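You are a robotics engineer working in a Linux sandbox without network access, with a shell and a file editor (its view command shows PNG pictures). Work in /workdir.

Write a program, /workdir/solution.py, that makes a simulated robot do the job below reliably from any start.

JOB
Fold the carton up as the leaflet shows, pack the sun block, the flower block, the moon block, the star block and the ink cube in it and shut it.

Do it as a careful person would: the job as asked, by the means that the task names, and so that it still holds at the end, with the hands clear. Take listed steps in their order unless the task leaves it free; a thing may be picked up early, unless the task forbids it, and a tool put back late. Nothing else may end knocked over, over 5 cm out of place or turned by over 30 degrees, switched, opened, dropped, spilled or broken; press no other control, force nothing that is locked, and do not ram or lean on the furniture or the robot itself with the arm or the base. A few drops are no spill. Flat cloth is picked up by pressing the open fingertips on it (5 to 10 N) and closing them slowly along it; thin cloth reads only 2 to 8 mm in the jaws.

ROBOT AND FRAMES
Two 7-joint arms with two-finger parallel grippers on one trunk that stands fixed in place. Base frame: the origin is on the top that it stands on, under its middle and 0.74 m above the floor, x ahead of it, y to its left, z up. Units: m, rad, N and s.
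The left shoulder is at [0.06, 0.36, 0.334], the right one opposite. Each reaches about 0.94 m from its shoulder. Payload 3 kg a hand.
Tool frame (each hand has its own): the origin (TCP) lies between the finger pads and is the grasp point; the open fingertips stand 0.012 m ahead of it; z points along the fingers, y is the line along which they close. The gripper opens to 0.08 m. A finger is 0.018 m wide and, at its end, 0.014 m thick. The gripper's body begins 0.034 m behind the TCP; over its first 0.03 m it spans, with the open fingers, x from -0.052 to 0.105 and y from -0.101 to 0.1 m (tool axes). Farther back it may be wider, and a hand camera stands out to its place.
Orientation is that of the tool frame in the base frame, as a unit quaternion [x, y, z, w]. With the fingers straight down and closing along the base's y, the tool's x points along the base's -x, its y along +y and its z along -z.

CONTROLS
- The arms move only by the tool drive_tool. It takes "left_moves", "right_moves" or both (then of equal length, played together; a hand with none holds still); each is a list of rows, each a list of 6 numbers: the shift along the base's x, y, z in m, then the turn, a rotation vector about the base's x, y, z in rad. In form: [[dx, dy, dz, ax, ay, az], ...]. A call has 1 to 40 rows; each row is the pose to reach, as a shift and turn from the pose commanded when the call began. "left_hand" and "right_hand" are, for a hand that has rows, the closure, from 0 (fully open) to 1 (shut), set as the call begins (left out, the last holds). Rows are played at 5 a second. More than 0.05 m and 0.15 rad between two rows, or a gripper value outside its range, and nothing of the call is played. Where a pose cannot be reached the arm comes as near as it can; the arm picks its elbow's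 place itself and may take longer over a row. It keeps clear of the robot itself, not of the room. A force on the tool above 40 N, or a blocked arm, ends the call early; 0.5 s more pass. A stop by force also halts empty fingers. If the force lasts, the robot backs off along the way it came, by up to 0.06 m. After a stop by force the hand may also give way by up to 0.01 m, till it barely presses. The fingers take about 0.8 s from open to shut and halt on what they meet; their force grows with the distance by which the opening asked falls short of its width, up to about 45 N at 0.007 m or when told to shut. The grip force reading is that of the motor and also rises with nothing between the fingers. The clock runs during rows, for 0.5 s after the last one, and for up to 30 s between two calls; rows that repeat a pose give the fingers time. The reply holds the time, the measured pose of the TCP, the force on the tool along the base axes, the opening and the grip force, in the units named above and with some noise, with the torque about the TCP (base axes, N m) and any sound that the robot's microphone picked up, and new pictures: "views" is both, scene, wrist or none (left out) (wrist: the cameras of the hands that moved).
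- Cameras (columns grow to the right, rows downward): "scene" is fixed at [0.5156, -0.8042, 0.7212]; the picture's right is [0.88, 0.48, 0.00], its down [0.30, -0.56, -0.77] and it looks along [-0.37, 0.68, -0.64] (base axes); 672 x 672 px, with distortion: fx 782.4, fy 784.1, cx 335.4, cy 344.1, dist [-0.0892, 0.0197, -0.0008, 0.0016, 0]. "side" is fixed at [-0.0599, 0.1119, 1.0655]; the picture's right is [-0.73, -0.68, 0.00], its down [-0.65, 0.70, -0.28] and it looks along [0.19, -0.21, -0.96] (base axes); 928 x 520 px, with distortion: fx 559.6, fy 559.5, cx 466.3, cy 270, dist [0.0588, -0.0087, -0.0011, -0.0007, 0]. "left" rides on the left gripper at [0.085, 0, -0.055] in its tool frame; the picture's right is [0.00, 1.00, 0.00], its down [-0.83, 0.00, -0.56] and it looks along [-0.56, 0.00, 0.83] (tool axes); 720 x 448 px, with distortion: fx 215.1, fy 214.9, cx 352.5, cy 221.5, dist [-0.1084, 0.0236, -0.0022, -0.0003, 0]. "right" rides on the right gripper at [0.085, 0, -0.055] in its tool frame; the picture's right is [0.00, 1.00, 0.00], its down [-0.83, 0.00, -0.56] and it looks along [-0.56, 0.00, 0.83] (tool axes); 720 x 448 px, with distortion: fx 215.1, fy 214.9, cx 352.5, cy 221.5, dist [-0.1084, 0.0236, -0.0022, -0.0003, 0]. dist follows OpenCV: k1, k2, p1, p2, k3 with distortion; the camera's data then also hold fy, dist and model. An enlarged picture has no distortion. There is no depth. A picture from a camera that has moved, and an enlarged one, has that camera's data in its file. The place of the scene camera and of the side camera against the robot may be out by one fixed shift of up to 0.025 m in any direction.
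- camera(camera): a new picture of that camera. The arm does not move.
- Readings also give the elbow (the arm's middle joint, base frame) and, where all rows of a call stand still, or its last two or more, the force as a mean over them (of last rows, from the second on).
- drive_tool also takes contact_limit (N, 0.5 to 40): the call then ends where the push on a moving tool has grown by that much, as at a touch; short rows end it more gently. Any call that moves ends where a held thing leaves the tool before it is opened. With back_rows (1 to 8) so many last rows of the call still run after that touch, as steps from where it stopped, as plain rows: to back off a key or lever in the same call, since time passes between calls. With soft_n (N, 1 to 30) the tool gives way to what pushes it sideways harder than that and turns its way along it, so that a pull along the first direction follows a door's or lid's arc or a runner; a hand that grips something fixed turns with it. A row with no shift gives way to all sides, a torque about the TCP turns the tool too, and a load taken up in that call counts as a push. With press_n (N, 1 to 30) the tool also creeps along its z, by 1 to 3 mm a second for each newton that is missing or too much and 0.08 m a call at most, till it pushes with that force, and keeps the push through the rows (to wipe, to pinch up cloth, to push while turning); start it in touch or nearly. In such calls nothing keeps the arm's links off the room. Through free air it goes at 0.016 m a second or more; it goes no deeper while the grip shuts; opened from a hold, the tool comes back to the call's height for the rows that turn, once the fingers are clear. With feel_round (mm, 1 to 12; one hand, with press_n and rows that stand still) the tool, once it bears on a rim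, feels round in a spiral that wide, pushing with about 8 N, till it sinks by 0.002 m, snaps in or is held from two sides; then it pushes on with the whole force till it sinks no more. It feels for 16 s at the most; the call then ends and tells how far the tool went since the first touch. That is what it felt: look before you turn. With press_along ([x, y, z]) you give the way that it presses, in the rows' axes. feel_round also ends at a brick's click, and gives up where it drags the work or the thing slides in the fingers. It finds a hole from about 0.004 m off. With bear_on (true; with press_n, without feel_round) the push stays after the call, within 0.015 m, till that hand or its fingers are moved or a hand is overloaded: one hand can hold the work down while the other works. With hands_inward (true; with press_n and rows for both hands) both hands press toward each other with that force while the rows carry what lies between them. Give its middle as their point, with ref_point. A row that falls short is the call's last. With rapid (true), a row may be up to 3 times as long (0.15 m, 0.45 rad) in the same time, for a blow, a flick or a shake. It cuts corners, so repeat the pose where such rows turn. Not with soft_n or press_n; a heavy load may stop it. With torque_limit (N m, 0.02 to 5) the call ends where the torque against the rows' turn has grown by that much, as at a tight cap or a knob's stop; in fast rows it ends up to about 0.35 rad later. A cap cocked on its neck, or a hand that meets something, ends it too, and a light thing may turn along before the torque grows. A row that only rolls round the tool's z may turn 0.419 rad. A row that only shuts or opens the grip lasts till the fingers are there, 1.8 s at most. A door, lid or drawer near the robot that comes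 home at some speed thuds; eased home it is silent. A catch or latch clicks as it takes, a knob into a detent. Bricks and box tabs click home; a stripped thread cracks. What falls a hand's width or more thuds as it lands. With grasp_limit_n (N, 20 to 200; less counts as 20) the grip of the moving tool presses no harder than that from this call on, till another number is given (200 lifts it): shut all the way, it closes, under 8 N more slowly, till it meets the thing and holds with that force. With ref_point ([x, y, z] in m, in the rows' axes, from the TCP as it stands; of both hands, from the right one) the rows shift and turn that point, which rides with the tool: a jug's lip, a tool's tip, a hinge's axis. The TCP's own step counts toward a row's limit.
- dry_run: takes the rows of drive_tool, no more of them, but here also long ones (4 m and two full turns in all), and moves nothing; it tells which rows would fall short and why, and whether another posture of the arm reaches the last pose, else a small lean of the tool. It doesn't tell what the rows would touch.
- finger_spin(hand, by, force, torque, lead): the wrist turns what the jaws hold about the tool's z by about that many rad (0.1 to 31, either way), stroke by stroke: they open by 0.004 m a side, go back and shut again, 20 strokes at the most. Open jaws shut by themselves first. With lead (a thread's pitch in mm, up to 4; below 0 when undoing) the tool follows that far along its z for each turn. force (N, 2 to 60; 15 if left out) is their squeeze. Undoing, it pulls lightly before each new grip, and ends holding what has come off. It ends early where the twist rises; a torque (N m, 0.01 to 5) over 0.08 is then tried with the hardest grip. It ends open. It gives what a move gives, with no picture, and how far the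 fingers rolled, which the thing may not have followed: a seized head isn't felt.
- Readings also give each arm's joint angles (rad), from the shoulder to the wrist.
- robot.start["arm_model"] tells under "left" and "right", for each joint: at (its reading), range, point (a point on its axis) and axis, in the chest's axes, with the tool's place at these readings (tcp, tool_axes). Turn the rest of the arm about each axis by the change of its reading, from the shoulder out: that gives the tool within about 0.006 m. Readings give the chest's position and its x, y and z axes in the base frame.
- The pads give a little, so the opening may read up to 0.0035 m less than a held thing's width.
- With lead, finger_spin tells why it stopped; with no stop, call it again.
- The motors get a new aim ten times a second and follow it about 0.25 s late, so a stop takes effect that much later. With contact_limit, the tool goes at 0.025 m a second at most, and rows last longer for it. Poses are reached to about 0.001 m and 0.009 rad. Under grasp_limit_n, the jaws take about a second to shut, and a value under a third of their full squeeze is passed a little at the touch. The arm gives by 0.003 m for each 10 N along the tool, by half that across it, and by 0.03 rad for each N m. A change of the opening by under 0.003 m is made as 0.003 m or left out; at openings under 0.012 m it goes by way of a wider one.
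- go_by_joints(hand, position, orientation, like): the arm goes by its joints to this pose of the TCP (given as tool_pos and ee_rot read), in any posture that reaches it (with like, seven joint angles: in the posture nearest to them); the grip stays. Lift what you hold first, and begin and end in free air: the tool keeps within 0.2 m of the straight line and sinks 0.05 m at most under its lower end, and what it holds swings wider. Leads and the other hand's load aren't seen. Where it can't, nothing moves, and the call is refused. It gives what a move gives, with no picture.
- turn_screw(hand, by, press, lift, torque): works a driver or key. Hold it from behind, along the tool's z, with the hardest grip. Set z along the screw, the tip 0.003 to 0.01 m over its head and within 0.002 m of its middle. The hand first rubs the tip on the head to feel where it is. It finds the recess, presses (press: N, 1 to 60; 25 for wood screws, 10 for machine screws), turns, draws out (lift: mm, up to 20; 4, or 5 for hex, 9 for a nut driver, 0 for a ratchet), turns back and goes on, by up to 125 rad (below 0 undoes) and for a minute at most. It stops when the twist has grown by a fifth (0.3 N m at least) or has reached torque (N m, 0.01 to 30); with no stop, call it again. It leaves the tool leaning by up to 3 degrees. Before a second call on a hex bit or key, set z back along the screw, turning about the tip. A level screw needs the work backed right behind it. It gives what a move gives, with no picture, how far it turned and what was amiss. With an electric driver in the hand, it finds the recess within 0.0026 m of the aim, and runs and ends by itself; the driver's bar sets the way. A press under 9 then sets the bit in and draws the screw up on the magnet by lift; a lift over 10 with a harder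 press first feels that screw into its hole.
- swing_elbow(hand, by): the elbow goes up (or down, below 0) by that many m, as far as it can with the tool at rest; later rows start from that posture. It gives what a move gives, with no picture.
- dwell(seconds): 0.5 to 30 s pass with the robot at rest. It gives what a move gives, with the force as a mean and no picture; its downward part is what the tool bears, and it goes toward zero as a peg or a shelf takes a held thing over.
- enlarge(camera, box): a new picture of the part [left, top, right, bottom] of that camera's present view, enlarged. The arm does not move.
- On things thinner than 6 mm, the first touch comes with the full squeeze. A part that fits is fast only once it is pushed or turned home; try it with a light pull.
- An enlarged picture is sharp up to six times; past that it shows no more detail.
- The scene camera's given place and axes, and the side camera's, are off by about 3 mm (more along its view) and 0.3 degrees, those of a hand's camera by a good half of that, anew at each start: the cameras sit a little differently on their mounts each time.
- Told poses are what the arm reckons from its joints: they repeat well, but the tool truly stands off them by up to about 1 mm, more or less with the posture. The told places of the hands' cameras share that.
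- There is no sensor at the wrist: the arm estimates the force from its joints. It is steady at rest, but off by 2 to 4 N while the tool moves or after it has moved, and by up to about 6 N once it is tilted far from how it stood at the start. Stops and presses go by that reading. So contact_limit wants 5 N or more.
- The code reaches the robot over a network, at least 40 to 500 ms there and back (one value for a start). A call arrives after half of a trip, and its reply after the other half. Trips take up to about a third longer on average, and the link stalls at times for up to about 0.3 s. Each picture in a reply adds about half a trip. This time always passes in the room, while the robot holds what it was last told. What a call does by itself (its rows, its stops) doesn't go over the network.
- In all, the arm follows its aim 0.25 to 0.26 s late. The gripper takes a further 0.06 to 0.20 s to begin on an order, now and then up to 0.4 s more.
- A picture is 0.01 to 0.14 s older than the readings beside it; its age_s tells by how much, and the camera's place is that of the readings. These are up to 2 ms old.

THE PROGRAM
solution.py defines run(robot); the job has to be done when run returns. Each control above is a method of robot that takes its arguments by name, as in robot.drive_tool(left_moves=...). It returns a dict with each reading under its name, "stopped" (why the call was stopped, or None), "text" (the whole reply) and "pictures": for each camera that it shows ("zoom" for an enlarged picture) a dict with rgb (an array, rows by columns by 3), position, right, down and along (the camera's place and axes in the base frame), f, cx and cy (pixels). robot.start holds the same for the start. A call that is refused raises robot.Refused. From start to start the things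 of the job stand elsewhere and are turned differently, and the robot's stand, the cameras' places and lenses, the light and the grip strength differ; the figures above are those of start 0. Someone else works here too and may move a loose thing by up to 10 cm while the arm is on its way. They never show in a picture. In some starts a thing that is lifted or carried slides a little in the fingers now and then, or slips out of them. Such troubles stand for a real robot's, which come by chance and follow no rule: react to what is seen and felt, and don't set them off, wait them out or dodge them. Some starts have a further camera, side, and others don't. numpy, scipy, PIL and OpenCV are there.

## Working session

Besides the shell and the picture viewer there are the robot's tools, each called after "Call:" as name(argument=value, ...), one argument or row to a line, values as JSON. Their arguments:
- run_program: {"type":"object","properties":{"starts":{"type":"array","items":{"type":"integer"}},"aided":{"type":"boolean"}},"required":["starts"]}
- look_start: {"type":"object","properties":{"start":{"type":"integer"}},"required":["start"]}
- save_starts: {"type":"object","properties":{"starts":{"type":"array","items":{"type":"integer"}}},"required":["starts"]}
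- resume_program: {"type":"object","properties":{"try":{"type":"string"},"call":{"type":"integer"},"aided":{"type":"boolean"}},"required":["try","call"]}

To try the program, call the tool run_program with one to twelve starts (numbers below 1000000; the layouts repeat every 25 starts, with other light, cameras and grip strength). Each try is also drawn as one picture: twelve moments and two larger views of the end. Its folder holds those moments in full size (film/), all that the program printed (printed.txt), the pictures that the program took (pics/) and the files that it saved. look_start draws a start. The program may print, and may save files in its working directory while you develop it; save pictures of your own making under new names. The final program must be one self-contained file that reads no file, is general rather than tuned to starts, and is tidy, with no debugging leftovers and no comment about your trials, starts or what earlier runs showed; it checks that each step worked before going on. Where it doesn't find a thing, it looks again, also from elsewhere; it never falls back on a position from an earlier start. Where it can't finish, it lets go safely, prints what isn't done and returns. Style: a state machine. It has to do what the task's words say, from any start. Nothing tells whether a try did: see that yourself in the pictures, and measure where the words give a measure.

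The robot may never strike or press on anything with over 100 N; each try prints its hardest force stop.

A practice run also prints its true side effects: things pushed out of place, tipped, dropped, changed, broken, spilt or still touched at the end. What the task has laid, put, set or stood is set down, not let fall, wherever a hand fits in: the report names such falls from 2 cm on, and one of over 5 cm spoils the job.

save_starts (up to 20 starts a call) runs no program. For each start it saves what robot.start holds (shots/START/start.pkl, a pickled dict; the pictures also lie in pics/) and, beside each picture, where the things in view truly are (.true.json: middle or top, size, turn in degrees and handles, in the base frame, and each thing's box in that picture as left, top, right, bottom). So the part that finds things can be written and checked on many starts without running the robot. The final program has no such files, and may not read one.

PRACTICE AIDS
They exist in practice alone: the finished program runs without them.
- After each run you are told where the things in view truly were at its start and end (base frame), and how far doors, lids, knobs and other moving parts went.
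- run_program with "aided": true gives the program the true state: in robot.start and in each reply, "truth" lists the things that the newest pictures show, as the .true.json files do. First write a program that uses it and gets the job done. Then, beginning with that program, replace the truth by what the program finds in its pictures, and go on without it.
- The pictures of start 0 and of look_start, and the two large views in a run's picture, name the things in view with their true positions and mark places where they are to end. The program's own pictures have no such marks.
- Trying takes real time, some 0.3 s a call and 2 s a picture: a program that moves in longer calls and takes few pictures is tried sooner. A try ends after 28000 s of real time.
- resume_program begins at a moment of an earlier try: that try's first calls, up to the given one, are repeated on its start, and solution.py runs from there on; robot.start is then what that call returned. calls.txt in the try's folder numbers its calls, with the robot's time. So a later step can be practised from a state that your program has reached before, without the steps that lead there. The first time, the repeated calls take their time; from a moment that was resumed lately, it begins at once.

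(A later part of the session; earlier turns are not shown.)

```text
truly, parts that move: carton left side turns from 90 (shut) to 0 (open) degrees: -0 at the start, -0 to 136.8 on the way, 89.5 at the end; carton left back ear turns from 90 (shut) to 0 (open) degrees: 0 at the start, -3.2 to 141.5 on the way, 89.4 at the end; carton left front ear turns from 90 (shut) to 0 (open) degrees: -0 at the start, -3 to 141.1 on the way, 89.6 at the end; carton left lid wing turns from 90 (shut) to 0 (open) degrees: 0 at the start, 0 to 156.7 on the way, 93.3 at the end; carton back wall turns from 90 (shut) to 0 (open) degrees: -0 at the start, -0.8 to 90.5 on the way, 87.3 at the end; carton front wall turns from 90 (shut) to 0 (open) degrees: -0 at the start, -0 to 90.6 on the way, 89.4 at the end; carton lid flap turns from 90 (shut) to 0 (open) degrees: 0 at the start, 0 to 115.7 on the way, 88.6 at the end; carton wall top turns from 90 (shut) to 0 (open) degrees: -0 at the start, -0.3 to 98.4 on the way, 85.5 at the end

start 211: the program ran to its end; ended at 1053 s after 417 calls; force stops 0; side effects: none; picture: runs/083_start211/film.png
truly, at the start (base frame, m): carton middle [0.138, -0.196, 0.002], turned -176.0 degrees; sun block middle [0.025, 0.113, 0.014], turned -90.0 degrees; carton inside top [0.138, -0.198, 0.003], turned -176.0 degrees; flower block middle [0.086, 0.113, 0.014], turned -90.0 degrees; moon block middle [0.208, 0.113, 0.014], turned -90.0 degrees; star block middle [0.269, 0.113, 0.014], turned -90.0 degrees; ink cube middle [0.147, 0.113, 0.014], turned -90.0 degrees; box folding leaflet middle [0.445, -0.177, 0.133], turned -81.0 degrees; yellow t-shirt middle [0.481, 0.3, 0.036], its own corners (two of the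 hem, then the upper outer ends) [[0.402, 0.295, 0.005], [0.474, 0.303, 0.005], [0.53, 0.201, 0.005], [0.426, 0.376, 0.005]], the middle of its top edge [0.565, 0.277, 0.009], 20% lying open; blue basket middle [0.478, 0.29, 0.04], turned -90.0 degrees
truly, at the end (base frame, m): carton middle [0.196, -0.075, 0.002], turned -165.0 degrees; sun block middle [0.214, -0.034, 0.013], turned -75.0 degrees; carton inside top [0.196, -0.077, 0.003], turned -165.0 degrees; flower block middle [0.16, -0.049, 0.013], turned -75.0 degrees; moon block middle [0.223, -0.069, 0.013], turned 15.0 degrees; star block middle [0.169, -0.083, 0.013], turned 15.0 degrees; ink cube middle [0.205, -0.111, 0.013], turned -75.0 degrees; box folding leaflet middle [0.448, -0.176, 0.133], turned -80.0 degrees; fabric ink pad middle [0.506, -0.622, 0.015], turned -84.0 degrees; folded yellow t-shirt middle [0.163, -0.635, 0.031], turned -89.0 degrees; folded yellow t-shirt middle [0.173, -0.631, 0.01], turned -91.0 degrees; green tray middle [0.508, -0.66, 0.008], turned -87.0 degrees; fabric stamp middle [0.51, -0.7, 0.035], turned -90.0 degrees; carton left lid wing middle [0.27, -0.059, 0.033], turned to 92.8 degrees (shut 90.0, open 0.0); carton left back ear middle [0.266, -0.127, 0.026], turned to 89.4 degrees (shut 90.0, open 0.0); carton left side middle [0.275, -0.053, 0.026], turned to 89.6 degrees (shut 90.0, open 0.0)
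truly, parts that move: carton left lid wing turns from 90 (shut) to 0 (open) degrees: 0 at the start, 0 to 155.9 on the way, 92.8 at the end; carton lid flap turns from 90 (shut) to 0 (open) degrees: 0 at the start, 0 to 115.9 on the way, 87.8 at the end; carton left front ear turns from 90 (shut) to 0 (open) degrees: -0 at the start, -1.8 to 143.5 on the way, 89.6 at the end; carton inner wall turns from 90 (shut) to 0 (open) degrees: 0 at the start, 0 to 107.8 on the way, 96.9 at the end; carton wall top turns from 90 (shut) to 0 (open) degrees: -0 at the start, -0.2 to 97.6 on the way, 82.1 at the end; carton front wall turns from 90 (shut) to 0 (open) degrees: -0 at the start, -0 to 90.5 on the way, 89.5 at the end; carton left side turns from 90 (shut) to 0 (open) degrees: -0 at the start, -0 to 135.8 on the way, 89.6 at the end; carton left back ear turns from 90 (shut) to 0 (open) degrees: 0 at the start, -3.1 to 141.9 on the way, 89.4 at the end

start 212: the program ran to its end; ended at 1164 s after 450 calls; force stops 3, the hardest at 40 N; side effects: none; picture: runs/083_start212/film.png
truly, at the start (base frame, m): carton middle [0.19, -0.155, 0.002], turned 172.0 degrees; sun block middle [0.049, 0.151, 0.014], turned -95.0 degrees; carton inside top [0.19, -0.157, 0.003], turned 172.0 degrees; flower block middle [0.11, 0.145, 0.014], turned -95.0 degrees; moon block middle [0.231, 0.134, 0.014], turned -95.0 degrees; star block middle [0.292, 0.128, 0.014], turned -95.0 degrees; ink cube middle [0.171, 0.139, 0.014], turned -95.0 degrees; yellow t-shirt middle [0.481, 0.35, 0.036], its own corners (two of the hem, then the upper outer ends) [[0.402, 0.345, 0.005], [0.474, 0.353, 0.005], [0.53, 0.251, 0.005], [0.426, 0.426, 0.005]],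 the middle of its top edge [0.565, 0.327, 0.009], 20% lying open; box folding leaflet middle [0.5, -0.056, 0.133], turned -84.0 degrees; blue basket middle [0.478, 0.34, 0.04], turned -90.0 degrees; carton left front ear middle [0.309, -0.074, 0.002], turned to -0.0 degrees (shut 90.0, open 0.0)
truly, at the end (base frame, m): carton middle [0.195, -0.067, 0.002], turned -167.0 degrees; sun block middle [0.216, -0.026, 0.013], turned -77.0 degrees; carton inside top [0.195, -0.068, 0.003], turned -167.0 degrees; flower block middle [0.162, -0.038, 0.013], turned -78.0 degrees; moon block middle [0.224, -0.062, 0.013], turned 13.0 degrees; star block middle [0.169, -0.074, 0.013], turned 12.0 degrees; ink cube middle [0.205, -0.102, 0.013], turned -77.0 degrees; box folding leaflet middle [0.502, -0.055, 0.133], turned -83.0 degrees; fabric ink pad middle [0.506, -0.572, 0.015], turned -84.0 degrees; folded yellow t-shirt middle [0.163, -0.585, 0.031], turned -89.0 degrees; folded yellow t-shirt middle [0.173, -0.581, 0.01], turned -91.0 degrees; fabric stamp middle [0.51, -0.65, 0.035], turned -90.0 degrees; green tray middle [0.508, -0.61, 0.008], turned -87.0 degrees; carton left lid wing middle [0.27, -0.053, 0.033], turned to 94.2 degrees (shut 90.0, open 0.0); carton left back ear middle [0.264, -0.121, 0.026], turned to 89.4 degrees (shut 90.0, open 0.0); carton left side middle [0.275, -0.048, 0.026], turned to 89.4 degrees (shut 90.0, open 0.0)
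truly, parts that move: carton left front ear turns from 90 (shut) to 0 (open) degrees: -0 at the start, -1.7 to 143.9 on the way, 89.6 at the end; carton left lid wing turns from 90 (shut) to 0 (open) degrees: 0 at the start, 0 to 158.3 on the way, 94.2 at the end; carton lid flap turns from 90 (shut) to 0 (open) degrees: 0 at the start, 0 to 116.4 on the way, 87.4 at the end; carton inner wall turns from 90 (shut) to 0 (open) degrees: 0 at the start, 0 to 106.5 on the way, 91.1 at the end; carton wall top turns from 90 (shut) to 0 (open) degrees: -0 at the start, -0.2 to 97.3 on the way, 88.1 at the end; carton front wall turns from 90 (shut) to 0 (open) degrees: -0 at the start, -0 to 90.6 on the way, 89.4 at the end; carton left back ear turns from 90 (shut) to 0 (open) degrees: 0 at the start, -2.6 to 140.8 on the way, 89.4 at the end; carton right front ear turns from 90 (shut) to 0 (open) degrees: -0 at the start, -0.4 to 150.7 on the way, 89.6 at the end

start 213: the program ran to its end; ended at 895 s after 383 calls; force stops 0; side effects: order tray was pushed out of place; picture: runs/083_start213/film.png
truly, at the start (base frame, m): carton middle [0.116, -0.143, 0.002], turned 170.0 degrees; sun block middle [0.062, 0.093, 0.014], turned -85.0 degrees; carton inside top [0.116, -0.144, 0.003], turned 170.0 degrees; flower block middle [0.122, 0.099, 0.014], turned -85.0 degrees; moon block middle [0.244, 0.11, 0.014], turned -85.0 degrees; star block middle [0.304, 0.116, 0.014], turned -85.0 degrees; ink cube middle [0.183, 0.105, 0.014], turned -85.0 degrees; yellow t-shirt middle [0.481, 0.299, 0.036], its own corners (two of the hem, then the upper outer ends) [[0.402, 0.295, 0.005], [0.474, 0.303, 0.005], [0.53, 0.201, 0.005], [0.426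, 0.376, 0.005]], the middle of its top edge [0.565, 0.276, 0.009], 20% lying open; box folding leaflet middle [0.414, -0.175, 0.133], turned -91.0 degrees; blue basket middle [0.478, 0.29, 0.04], turned -90.0 degrees; carton left front ear middle [0.237, -0.064, 0.002], turned to -0.0 degrees (shut 90.0, open 0.0)
truly, at the end (base frame, m): carton middle [0.263, -0.115, 0.002], turned -180.0 degrees; sun block middle [0.058, 0.212, 0.014], turned -90.0 degrees; carton inside top [0.263, -0.116, 0.003], turned -180.0 degrees; flower block middle [0.119, 0.212, 0.014], turned -90.0 degrees; moon block middle [0.241, 0.213, 0.014], turned -90.0 degrees; star block middle [0.302, 0.213, 0.014], turned -90.0 degrees; ink cube middle [0.18, 0.213, 0.014], turned -90.0 degrees; yellow t-shirt middle [0.481, 0.299, 0.036], its own corners (two of the hem, then the upper outer ends) [[0.402, 0.295, 0.005], [0.474, 0.303, 0.005], [0.53, 0.201, 0.005], [0.426, 0.376, 0.005]], the middle of its top edge [0.565, 0.276, 0.009], 20% lying open; blue basket middle [0.478, 0.29, 0.04], turned -90.0 degrees; carton lid flap middle [0.264, -0.388, 0.002], turned to 0.0 degrees (shut 90.0, open 0.0); carton left lid wing middle [0.359, -0.304, 0.002], turned to 0.4 degrees (shut 90.0, open 0.0); fabric ink pad middle [0.506, -0.622, 0.015], turned -84.0 degrees; carton lid middle [0.264, -0.302, 0.002], turned to 0.1 degrees (shut 90.0, open 0.0); folded yellow t-shirt middle [0.163, -0.635, 0.031], turned -89.0 degrees; order tray middle [0.18, 0.212, 0.005], turned 0.0 degrees; folded yellow t-shirt middle [0.173, -0.631, 0.01], turned -91.0 degrees
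truly, parts that move: carton left front ear turns from 90 (shut) to 0 (open) degrees: -0 at the start, -4.7 to 141.6 on the way, 83.9 at the end; carton inner wall turns from 90 (shut) to 0 (open) degrees: 0 at the start, 0 to 107.8 on the way, 56 at the end; carton wall top turns from 90 (shut) to 0 (open) degrees: -0 at the start, -0.3 to 97.8 on the way, 55.6 at the end; carton front wall turns from 90 (shut) to 0 (open) degrees: -0 at the start, -0 to 90.8 on the way, 17.9 at the end; carton left side turns from 90 (shut) to 0 (open) degrees: -0 at the start, -0 to 137.9 on the way, 79.9 at the end; carton left lid wing turns from 90 (shut) to 0 (open) degrees: 0 at the start, 0 to 0.6 on the way, 0.4 at the end; carton left back ear turns from 90 (shut) to 0 (open) degrees: 0 at the start, -4.8 to 141.8 on the way, 82.5 at the end; carton lid flap turns from 90 (shut) to 0 (open) degrees: 0 at the start, 0 to 0.1 on the way, 0 at the end

start 218: the program ran to its end; ended at 958 s after 410 calls; force stops 0; side effects: order tray was pushed out of place; picture: runs/083_start218/film.png
truly, at the start (base frame, m): carton middle [0.158, -0.137, 0.002], turned 147.0 degrees; sun block middle [0.033, 0.158, 0.014], turned -96.0 degrees; carton inside top [0.157, -0.139, 0.003], turned 147.0 degrees; flower block middle [0.094, 0.152, 0.014], turned -96.0 degrees; moon block middle [0.215, 0.139, 0.014], turned -96.0 degrees; star block middle [0.276, 0.132, 0.014], turned -96.0 degrees; ink cube middle [0.154, 0.145, 0.014], turned -96.0 degrees; box folding leaflet middle [0.418, -0.223, 0.133], turned -96.0 degrees; yellow t-shirt middle [0.481, 0.349, 0.036], its own corners (two of the hem, then the upper outer ends) [[0.402, 0.345,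 0.005], [0.474, 0.353, 0.005], [0.53, 0.251, 0.005], [0.426, 0.426, 0.005]], the middle of its top edge [0.565, 0.326, 0.009], 20% lying open; blue basket middle [0.478, 0.34, 0.04], turned -90.0 degrees; carton left front ear middle [0.3, -0.114, 0.002], turned to -0.0 degrees (shut 90.0, open 0.0); carton left side middle [0.247, -0.196, 0.002], turned to -0.0 degrees (shut 90.0, open 0.0); carton inner wall middle [0.241, -0.011, 0.002], turned to 0.0 degrees (shut 90.0, open 0.0); carton wall top middle [0.226, -0.033, 0.002], turned to -0.0 degrees (shut 90.0, open 0.0)
truly, at the end (base frame, m): carton middle [0.28, -0.053, 0.002], turned -164.0 degrees; sun block middle [0.296, -0.014, 0.013], turned -74.0 degrees; carton inside top [0.281, -0.055, 0.003], turned -164.0 degrees; flower block middle [0.242, -0.028, 0.013], turned -75.0 degrees; moon block middle [0.306, -0.045, 0.013], turned 16.0 degrees; star block middle [0.226, 0.063, 0.01], turned 9.0 degrees; ink cube middle [0.181, 0.212, 0.014], turned -90.0 degrees; carton lid flap middle [0.344, -0.277, 0.103], turned to 67.7 degrees (shut 90.0, open 0.0); fabric ink pad middle [0.506, -0.572, 0.015], turned -84.0 degrees; folded yellow t-shirt middle [0.163, -0.585, 0.031], turned -89.0 degrees; carton right lid wing middle [0.252, -0.238, 0.071], turned to 87.4 degrees (shut 90.0, open 0.0); carton lid middle [0.328, -0.222, 0.053], turned to -0.7 degrees (shut 90.0, open 0.0); folded yellow t-shirt middle [0.173, -0.581, 0.01], turned -91.0 degrees; fabric stamp middle [0.51, -0.65, 0.035], turned -90.0 degrees; green tray middle [0.508, -0.61, 0.008], turned -87.0 degrees; carton left lid wing middle [0.4, -0.196, 0.071], turned to 93.7 degrees (shut 90.0, open 0.0)
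truly, parts that move: carton left front ear turns from 90 (shut) to 0 (open) degrees: -0 at the start, -2.3 to 143.4 on the way, 89.6 at the end; carton left side turns from 90 (shut) to 0 (open) degrees: -0 at the start, -0 to 136.2 on the way, 89.6 at the end; carton inner wall turns from 90 (shut) to 0 (open) degrees: 0 at the start, 0 to 106.5 on the way, 91.3 at the end; carton wall top turns from 90 (shut) to 0 (open) degrees: -0 at the start, -0.2 to 97.1 on the way, 87.9 at the end; carton front wall turns from 90 (shut) to 0 (open) degrees: -0 at the start, -0 to 90.6 on the way, 89.4 at the end; carton right front ear turns from 90 (shut) to 0 (open) degrees: -0 at the start, -2.7 to 150.7 on the way, 89.6 at the end; carton left lid wing turns from 90 (shut) to 0 (open) degrees: 0 at the start, 0 to 157.1 on the way, 93.7 at the end; carton left back ear turns from 90 (shut) to 0 (open) degrees: 0 at the start, -3 to 142.4 on the way, 83.7 at the end

start 223: the program ran to its end; ended at 963 s after 421 calls; force stops 0; side effects: none; picture: runs/083_start223/film.png
truly, at the start (base frame, m): carton middle [0.167, -0.091, 0.002], turned 160.0 degrees; sun block middle [0.045, 0.144, 0.014], turned -91.0 degrees; carton inside top [0.166, -0.092, 0.003], turned 160.0 degrees; flower block middle [0.106, 0.142, 0.014], turned -91.0 degrees; moon block middle [0.228, 0.14, 0.014], turned -91.0 degrees; star block middle [0.289, 0.138, 0.014], turned -91.0 degrees; ink cube middle [0.167, 0.141, 0.014], turned -91.0 degrees; yellow t-shirt middle [0.481, 0.349, 0.036], its own corners (two of the hem, then the upper outer ends) [[0.402, 0.345, 0.005], [0.474, 0.353, 0.005], [0.53, 0.251, 0.005], [0.426, 0.426, 0.005]], the middle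 of its top edge [0.565, 0.326, 0.009], 20% lying open; box folding leaflet middle [0.462, -0.05, 0.133], turned -87.0 degrees; blue basket middle [0.478, 0.34, 0.04], turned -90.0 degrees; carton left front ear middle [0.3, -0.035, 0.002], turned to -0.0 degrees (shut 90.0, open 0.0); carton left side middle [0.267, -0.127, 0.002], turned to -0.0 degrees (shut 90.0, open 0.0)
truly, at the end (base frame, m): carton middle [0.196, -0.072, 0.002], turned -165.0 degrees; sun block middle [0.212, -0.031, 0.013], turned -76.0 degrees; carton inside top [0.196, -0.073, 0.003], turned -165.0 degrees; flower block middle [0.159, -0.045, 0.013], turned -76.0 degrees; moon block middle [0.221, -0.066, 0.013], turned 14.0 degrees; star block middle [0.166, -0.081, 0.013], turned 15.0 degrees; ink cube middle [0.203, -0.109, 0.013], turned -75.0 degrees; box folding leaflet middle [0.466, -0.049, 0.133], turned -87.0 degrees; fabric ink pad middle [0.506, -0.572, 0.015], turned -84.0 degrees; folded yellow t-shirt middle [0.163, -0.585, 0.031], turned -89.0 degrees; folded yellow t-shirt middle [0.173, -0.581, 0.01], turned -91.0 degrees; fabric stamp middle [0.51, -0.65, 0.035], turned -90.0 degrees; green tray middle [0.508, -0.61, 0.008], turned -87.0 degrees; carton left lid wing middle [0.27, -0.057, 0.031], turned to 94.6 degrees (shut 90.0, open 0.0); carton left back ear middle [0.265, -0.124, 0.026], turned to 89.4 degrees (shut 90.0, open 0.0); carton left side middle [0.275, -0.051, 0.026], turned to 89.6 degrees (shut 90.0, open 0.0)
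truly, parts that move: carton left front ear turns from 90 (shut) to 0 (open) degrees: -0 at the start, -2.9 to 146.2 on the way, 89.6 at the end; carton left side turns from 90 (shut) to 0 (open) degrees: -0 at the start, -0 to 136.7 on the way, 89.6 at the end; carton wall top turns from 90 (shut) to 0 (open) degrees: -0 at the start, -0.2 to 97.4 on the way, 87.7 at the end; carton front wall turns from 90 (shut) to 0 (open) degrees: -0 at the start, -0 to 90.7 on the way, 89.4 at the end; carton inner wall turns from 90 (shut) to 0 (open) degrees: 0 at the start, -0.1 to 109.4 on the way, 91.5 at the end; carton right front ear turns from 90 (shut) to 0 (open) degrees: -0 at the start, -0.3 to 150.2 on the way, 89.6 at the end; carton left lid wing turns from 90 (shut) to 0 (open) degrees: 0 at the start, 0 to 158.8 on the way, 94.6 at the end; carton left back ear turns from 90 (shut) to 0 (open) degrees: 0 at the start, -3 to 140.1 on the way, 89.4 at the end
```

```bash
cd /workdir; sed -n '11,20p' /tmp/mon.txt; cat > sm <<'E'
#!/bin/bash
# sm RUN : troubles and the last state of each try
for f in /workdir/runs/$1*; do echo "== $(basename $f) $(date -r $f/solution.py +%H:%M)-$(date -r $f/log.txt +%H:%M) $(grep -c '^#' $f/log.txt) calls; $(grep '^STATE' $f/log.txt | cut -d' ' -f2 | uniq -c | awk '{printf "%s%s ",substr($2,index($2,"_")+1,5),$1}')"
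awk '/^#/{n=$1} /TROUBLE|too often|Error|heard: [^c]/{print n,$0}' $f/log.txt | cut -c1-130 | head -${2:-5}; done
E
chmod +x sm; ./sm 083
```

```text
07:49:10
Mem:            3984        1072        2680          13         459        2911
07:50:10
Mem:            3984        1064        2677          13         471        2919
== 083_start200 07:47-08:04 410 calls; surve1 leafl2 tray2 blank3 sides2 ears5 front2 wings3 back3 flap2 pack6 shut2 back2 tray2 leafl2 
== 083_start202 07:47-08:05 438 calls; surve1 leafl2 tray2 blank4 sides3 ears5 front2 wings3 back3 flap2 pack6 shut2 back2 tray2 leafl2 
#66 TROUBLE fold_sides: stopped in row 5 (right hand): the force on the tool passed its limit at 40 N (the readings are from after
== 083_start204 07:48-08:03 443 calls; surve1 leafl2 tray2 blank2 sides2 ears5 front2 wings3 back3 flap2 pack9 
#278 TROUBLE pack: a pose was out of reach
#297 TROUBLE pack: a pose was out of reach
#316 TROUBLE pack: a pose was out of reach
#335 TROUBLE pack: a pose was out of reach
#354 TROUBLE pack: a pose was out of reach
== 083_start205 07:48-08:06 476 calls; surve1 leafl2 tray2 blank6 sides4 ears5 front2 wings3 back3 flap2 pack6 shut2 back2 tray2 leafl2 
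#90 TROUBLE fold_sides: stopped in row 5 (right hand): the force on the tool passed its limit at 40 N (the readings are from after
#103 TROUBLE fold_sides: it found no way there; nothing moved
== 083_start206 07:47-08:05 429 calls; surve1 leafl2 tray2 blank3 sides2 ears5 front3 wings3 back3 flap2 pack6 shut2 back2 tray2 leafl2 
#147 TROUBLE fold_ears: stopped in row 4 (right hand): the arm was blocked (arm near the robot's body); the commanded pose is now 
== 083_start209 07:47-08:03 403 calls; surve1 leafl2 tray2 blank2 sides2 ears5 front2 wings3 back3 flap2 pack6 shut2 back2 tray2 leafl2 
== 083_start210 07:47-08:06 448 calls; surve1 leafl2 tray2 blank7 sides2 ears5 front2 wings3 back3 flap2 pack6 shut2 back2 tray2 leafl2 
== 083_start211 07:48-08:05 418 calls; surve1 leafl2 tray2 blank2 sides2 ears5 front3 wings3 back3 flap2 pack6 shut2 back2 tray2 leafl2 
== 083_start212 07:48-08:07 451 calls; surve1 leafl2 tray2 blank2 sides5 ears5 front2 wings3 back3 flap2 pack6 shut2 back2 tray2 leafl2 
#48 TROUBLE fold_sides: stopped in row 5 (right hand): the force on the tool passed its limit at 40 N (the readings are from after
#64 TROUBLE fold_sides: stopped in row 5 (right hand): the force on the tool passed its limit at 40 N (the readings are from after
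#80 TROUBLE fold_sides: stopped in row 5 (left hand): the force on the tool passed its limit at 40 N (the readings are from after 
#185 TROUBLE fold_ears: stopped in row 4 (right hand): the arm was blocked (arm near the robot's body); the commanded pose is now 
== 083_start213 07:47-08:03 384 calls; surve1 leafl2 tray2 blank5 sides2 ears5 front6 
#163 TROUBLE fold_ears: stopped in row 4 (right hand): the arm was blocked (arm near the robot's body); the commanded pose is now 
#375 too often fold_front
== 083_start218 07:47-08:03 411 calls; surve1 leafl2 tray2 blank3 sides2 ears5 front2 wings3 back3 flap2 pack12 
#326 TROUBLE pack: what was held slipped from the fingers
#337 TROUBLE pack: it found no way there; nothing moved
#347 TROUBLE pack: it found no way there; nothing moved
#357 TROUBLE pack: it found no way there; nothing moved
#367 TROUBLE pack: it found no way there; nothing moved
== 083_start223 07:47-08:03 422 calls; surve1 leafl2 tray2 blank4 sides2 ears5 front2 wings3 back3 flap2 pack6 shut2 back2 tray2 leafl2 
#157 TROUBLE fold_ears: stopped in row 4 (right hand): the arm was blocked (arm near the robot's body); the commanded pose is now 
```

```bash
cd /workdir; wc -l src/*.py; cat src/a_base.py
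```

```text
  310 src/a_base.py
  182 src/b_view.py
  131 src/c2_eyes.py
  236 src/c_model.py
  433 src/d_steps.py
  170 src/e_job.py
   98 src/z_dev.py
 1560 total
"""Folds a mailer carton, packs five blocks in it and shuts it.

Lengths are in mm and angles in degrees. All work is planned with the lid lying
toward the right arm; where it lies the other way, the whole scene is mirrored.

Carton axes: the origin is the middle of the base, v runs toward the lid and u
along the hinges of the front and the back. "Near" is the side wall at +u, which
faces the robot, and "far" is the one at -u.
"""
import re
from collections import Counter, namedtuple
from contextlib import suppress

import cv2
import numpy as np
from scipy.spatial.transform import Rotation

UP = np.array([0.0, 0.0, 1.0])
HANDS = ("left", "right")
ARM_BASE = {"left": np.array([60.0, 360.0]), "right": np.array([60.0, -360.0])}
TIP = 13.1          # the fingertips stand this far ahead of the TCP
FINGER = 9.5        # half the width of a finger
FINGER_END = 14.0   # thickness of a finger at its end
FULLY_OPEN = 80.0

# Joint angles from which a move keeps clear of the other arm, the mast and the joints' limits.
POSTURES = {
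    "squeeze near": [1.0, 0.2, 0.4, 2.4, -0.15, 0.6, 1.55],
    "squeeze far": [0.0, -0.1, 0.6, 2.7, 0.1, 0.5, 0.5],
    "hold lid": [0.2, -0.35, 0.6, 3.0, 0.45, 0.5, -1.2],
    "hold front": [0.3, -0.3, 0.6, 3.0, 0.4, 0.5, -1.35],
    "near front ear": [1.8, -0.25, -0.5, 2.9, -0.35, 0.7, 1.35],
    "near back ear": [0.55, -0.4, 0.8, 2.9, 0.1, 0.9, 1.2],
    "hold wall": [0.8, 0.0, 0.0, 2.7, 1.1, 0.4, -2.0],
    "raise front": [1.2, -0.1, -0.4, 2.9, 0.6, 0.2, -1.3],
    "roll front": [1.5, 0.0, -0.4, 2.9, 0.2, 0.2, 0.9],
    "rock": [0.2, 0.5, 0.9, 2.2, -0.7, 1.3, -0.2],
    "flap": [1.0, -0.6, -0.7, 2.9, -0.6, 0.8, 0.5],
    "pick": [0.3, 0.35, 1.1, 2.2, -0.45, 0.85, 0.05],
    "lid": [-0.3, -0.5, 1.0, 2.8, 0.6, 0.7, -1.6],
    "stop": [0.3, -0.1, 0.5, 2.7, 0.4, 0.4, -0.9],
    "tuck": [0.6, 0.1, 0.4, 2.9, 0.3, 0.0, -0.6],
}

Pose = namedtuple("Pose", "position axes")


class Trouble(Exception):
    """A step cannot go on as planned."""


# ---------------------------------------------------------------- geometry

def sin(degrees):
    return np.sin(np.radians(degrees))


def cos(degrees):
    return np.cos(np.radians(degrees))


def bearing(vector):
    return np.degrees(np.arctan2(vector[1], vector[0]))


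def wrapped(degrees, period=360):
    return (degrees + period / 2) % period - period / 2


def turn(axis, degrees):
    axis = np.asarray(axis, float)
    return cv2.Rodrigues(axis / np.linalg.norm(axis) * np.radians(degrees))[0]


def down(azimuth, lean=0.0, toward=None):
    """Tool axes with the fingers down and the camera toward an azimuth; the wrist may lean toward another."""
    toward = azimuth if toward is None else toward
    upright = turn(UP, azimuth) @ np.diag([1.0, -1.0, -1.0])
    return turn([-sin(toward), cos(toward), 0], lean) @ upright


def upright(x, y, z, azimuth):
    return Pose(np.array([x, y, z], float), down(azimuth))


def raised(pose, by):
    return Pose(pose.position + by * UP, pose.axes)


class Place(namedtuple("Place", "x y yaw")):
    """Where a thing lies on the table, and with that its own axes u, v, z."""

    @property
    def axes(self):
        return turn(UP, self.yaw)

    def point(self, local):
        return np.asarray(local, float) @ self.axes.T + [self.x, self.y, 0.0]

    def local(self, point):
        return (np.asarray(point, float) - [self.x, self.y, 0.0]) @ self.axes

    def tool(self, local, azimuth, lean=0.0, toward=None, touch=(0.0, 0.0)):
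        """The pose that brings the point `touch` (tool x, y) of the fingertips to a point of the thing."""
        axes = down(self.yaw + azimuth, lean, None if toward is None else self.yaw + toward)
        return Pose(self.point(local) - axes @ [*touch, TIP], axes)

    def near(self, other, distance, angle):
        return np.hypot(self.x - other.x, self.y - other.y) < distance and abs(wrapped(self.yaw - other.yaw)) < angle


# ---------------------------------------------------------------- the robot

class Arms:
    """The robot in mm and degrees, seen in a mirror if `mirrored` is set."""

    REST = {"left": upright(380, 300, 330, 170), "right": upright(350, -480, 330, 170)}
    PARK = upright(20, 680, 360, 270)
    CLEAR = 140.0   # above this height a hand may swing by its joints

    def __init__(self, robot):
        self.robot = robot
        self.reply = robot.start
        self.mirrored = False
        self.clicks = 0
        self.held = {}      # the width of what each hand holds
        self.aim = {hand: self.pose(hand) for hand in HANDS}
        self.cameras = {}
        for hand, pose in self.aim.items():
            view = View(robot.start["pictures"][hand])
            self.cameras[hand] = view, pose, mount_error(view, pose, self.opening(hand))

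    def mirror(self):
        self.mirrored = not self.mirrored
        self.aim = {hand: self.pose(hand) for hand in HANDS}

    def _real(self, hand):
        return HANDS[1 - HANDS.index(hand)] if self.mirrored else hand

    @property
    def _flip(self):
        return np.diag([1.0, -1.0 if self.mirrored else 1.0, 1.0])

    def _call(self, control, **arguments):
        try:
            self.reply = control(**arguments)
        except self.robot.Refused as refusal:
            raise Trouble(str(refusal)) from refusal
        self.clicks += self.reply.get("heard", "").count("click")

    def pose(self, hand):
        name, flip = self._real(hand), self._flip
        axes = Rotation.from_quat(self.reply[name + "_ee_rot"]).as_matrix()
        return Pose(flip @ self.reply[name + "_tool_pos"] * 1000, flip @ axes @ flip)

    def opening(self, hand):
        return self.reply[self._real(hand) + "_opening"] * 1000

    def force(self, hand):
        return self._flip @ self.reply[self._real(hand) + "_wrist_force"]

    def go(self, left=None, right=None, step=30.0, hold=0, opening=None, swivel=7.5, **options):
        """Moves one hand or both in straight lines through a pose or a list of poses.

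        A row is `step` long and turns by `swivel` at the most, and `hold` rows stand still at the end.
        Returns False if a contact_limit ended the move.
        """
        ways = {hand: way if isinstance(way, list) else [way]
                for hand, way in zip(HANDS, (left, right)) if way is not None}
        rows = self._rows(ways, step, swivel)
        rows += rows[-1:] * hold
        setbacks = 0
        while rows:
            self._play(rows[:40], opening or {}, options)
            stopped, short = self.reply["stopped"], re.search(r"out of reach.*?row (\d+)", self.reply["text"])
            self.aim.update({hand: self.pose(hand) for hand in ways} if stopped or short else rows[:40][-1])
            if any(self.opening(hand) < width / 2 for hand, width in self.held.items()):
                raise Trouble("what was held slipped from the fingers")
            if stopped and "left the tool" not in stopped:
                if "contact_limit" in options:
                    return False
                raise Trouble(stopped)
            if not (stopped or short):
                rows = rows[40:]
                continue
            setbacks += 1
            if setbacks > 2:
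                raise Trouble(stopped or "a pose was out of reach")
            if short:
                self.lift_elbows(*ways)
            done = max(0, int((short or re.search(r"row (\d+)", stopped + " row 1"))[1]) - 1)
            rows = self._rows({hand: [row[hand] for row in rows[done:]] for hand in ways}, step, swivel)
        return True

    def _play(self, rows, opening, options):
        flip, call = self._flip, dict(options)
        for hand in rows[0]:
            start = self.aim[hand]
            call[self._real(hand) + "_moves"] = [
                [*(flip @ (row[hand].position - start.position) / 1000).tolist(),
                 *Rotation.from_matrix(flip @ row[hand].axes @ start.axes.T @ flip).as_rotvec().tolist()]
                for row in rows]
            if hand in opening:
                call[self._real(hand) + "_hand"] = 1 - float(opening[hand]) / FULLY_OPEN
                self.held.pop(hand, None)
        self._call(self.robot.drive_tool, **call)

    def _rows(self, ways, step, swivel):
        rows, last = [], {hand: self.aim[hand] for hand in ways}
        for index in range(max(map(len, ways.values()))):
            goal = {hand: way[min(index, len(way) - 1)] for hand, way in ways.items()}
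            shift = {hand: goal[hand].position - last[hand].position for hand in ways}
            twist = {hand: Rotation.from_matrix(goal[hand].axes @ last[hand].axes.T).as_rotvec() for hand in ways}
            count = max(1, *(np.linalg.norm(shift[hand]) / step for hand in ways),
                        *(np.degrees(np.linalg.norm(twist[hand])) / swivel for hand in ways))
            for share in np.linspace(0, 1, int(np.ceil(count - 1e-6)) + 1)[1:]:
                rows.append({hand: Pose(last[hand].position + share * shift[hand],
                                        Rotation.from_rotvec(share * twist[hand]).as_matrix() @ last[hand].axes)
                             for hand in ways})
            last = goal
        return rows

    def move(self, hand, way, opening=None, **options):
        return self.go(**{hand: way}, opening=None if opening is None else {hand: opening}, **options)

    def jaws(self, hand, opening):
        """Sets the fingers, waits for them and returns the opening that they reached."""
        self.move(hand, self.aim[hand], opening, hold=4)
        return self.opening(hand)

    def grasp(self, hand, least, most, pose=None):
        """Shuts the fingers, on the way to a pose if one is given, on something of a width between two limits."""
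        self.move(hand, pose or self.aim[hand], 0, hold=5)
        if not least < self.opening(hand) < most:
            raise Trouble("the fingers missed what they were to hold")
        self.held[hand] = self.opening(hand)

    def swing(self, hand, pose, posture=None):
        """Goes to a pose in free air by the joints, with the elbow straight up unless a posture is named."""
        side = 1 if hand == "right" else -1
        heading = bearing(pose.position[:2] - ARM_BASE[hand])
        roll = wrapped(side * (heading - bearing(pose.axes[:, 0]) + 180) + 45) - 45
        like = POSTURES[posture] if posture else np.radians([side * heading, 0, 0, 145, 0, 40, roll]).tolist()
        flip = self._flip
        self._call(self.robot.go_by_joints, hand=self._real(hand), position=(flip @ pose.position / 1000).tolist(),
                   orientation=Rotation.from_matrix(flip @ pose.axes @ flip).as_quat().tolist(), like=like)
        if self.reply["stopped"]:
            self.aim[hand] = self.pose(hand)
            raise Trouble(self.reply["stopped"])
        self.aim[hand] = pose

    def rise(self, hand, height=CLEAR):
        lack = height - self.aim[hand].position[2]
        if lack > 5:
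            self.move(hand, raised(self.aim[hand], lack), step=40)

    def arrive(self, hand, pose, opening=None, posture=None):
        """Comes down to a pose from above."""
        self.rise(hand)
        self.swing(hand, raised(pose, max(0.0, self.CLEAR - pose.position[2])), posture)
        self.move(hand, pose, opening, hold=2)

    def rest(self, *hands):
        for hand in hands:
            if np.linalg.norm(self.aim[hand].position - self.REST[hand].position) > 5:
                self.rise(hand)
                self.swing(hand, self.REST[hand])

    def park_left(self):
        """Swings the left arm far aside, which leaves the whole table to the right one."""
        if self.aim["left"] is not self.PARK:
            self.rest("left")
            self.swing("left", self.PARK)

    def lift_elbows(self, *hands):
        for hand in hands:
            self._call(self.robot.swing_elbow, hand=self._real(hand), by=0.15)

    def wait(self, seconds):
        self._call(self.robot.dwell, seconds=seconds)

    def back_off(self):
        """Lets go of whatever the hands hold and takes them up and away."""
        self.held.clear()
        busy = [hand for hand in HANDS if self.aim[hand].position[2] < 300]
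        for hand in busy:
            with suppress(Trouble):
                self.jaws(hand, min(FULLY_OPEN, self.opening(hand) + 20))
                pose = self.aim[hand]
                self.move(hand, Pose(pose.position - 45 * pose.axes[:, 2], pose.axes), step=12)
                self.rise(hand, 200)
        for hand in busy:
            with suppress(Trouble):
                self.rest(hand)

    def picture(self, hand, points=None):
        """A picture of a hand's camera, enlarged on some points if they are given."""
        name, now = self._real(hand), self.pose(hand)
        first, then, shift = self.cameras[name]
        if points is None:
            return View(self.robot.camera(camera=name)["pictures"][name], self._flip, shift)
        height, width = first.rgb.shape[:2]
        pixels = first.project((points - now.position) @ now.axes @ self._flip @ then.axes.T + then.position)
        low, high = np.clip([pixels.min(0), pixels.max(0)], 0, [width, height])
        half = np.array([width, height]) / 2 * max(0.2, *((high - low) / [width, height]))
        middle = np.clip((low + high) / 2, half, [width, height] - half)
        box = np.r_[middle - half, middle + half].round().astype(int).tolist()
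        return View(self.robot.enlarge(camera=name, box=box)["pictures"]["zoom"], self._flip, shift)
```

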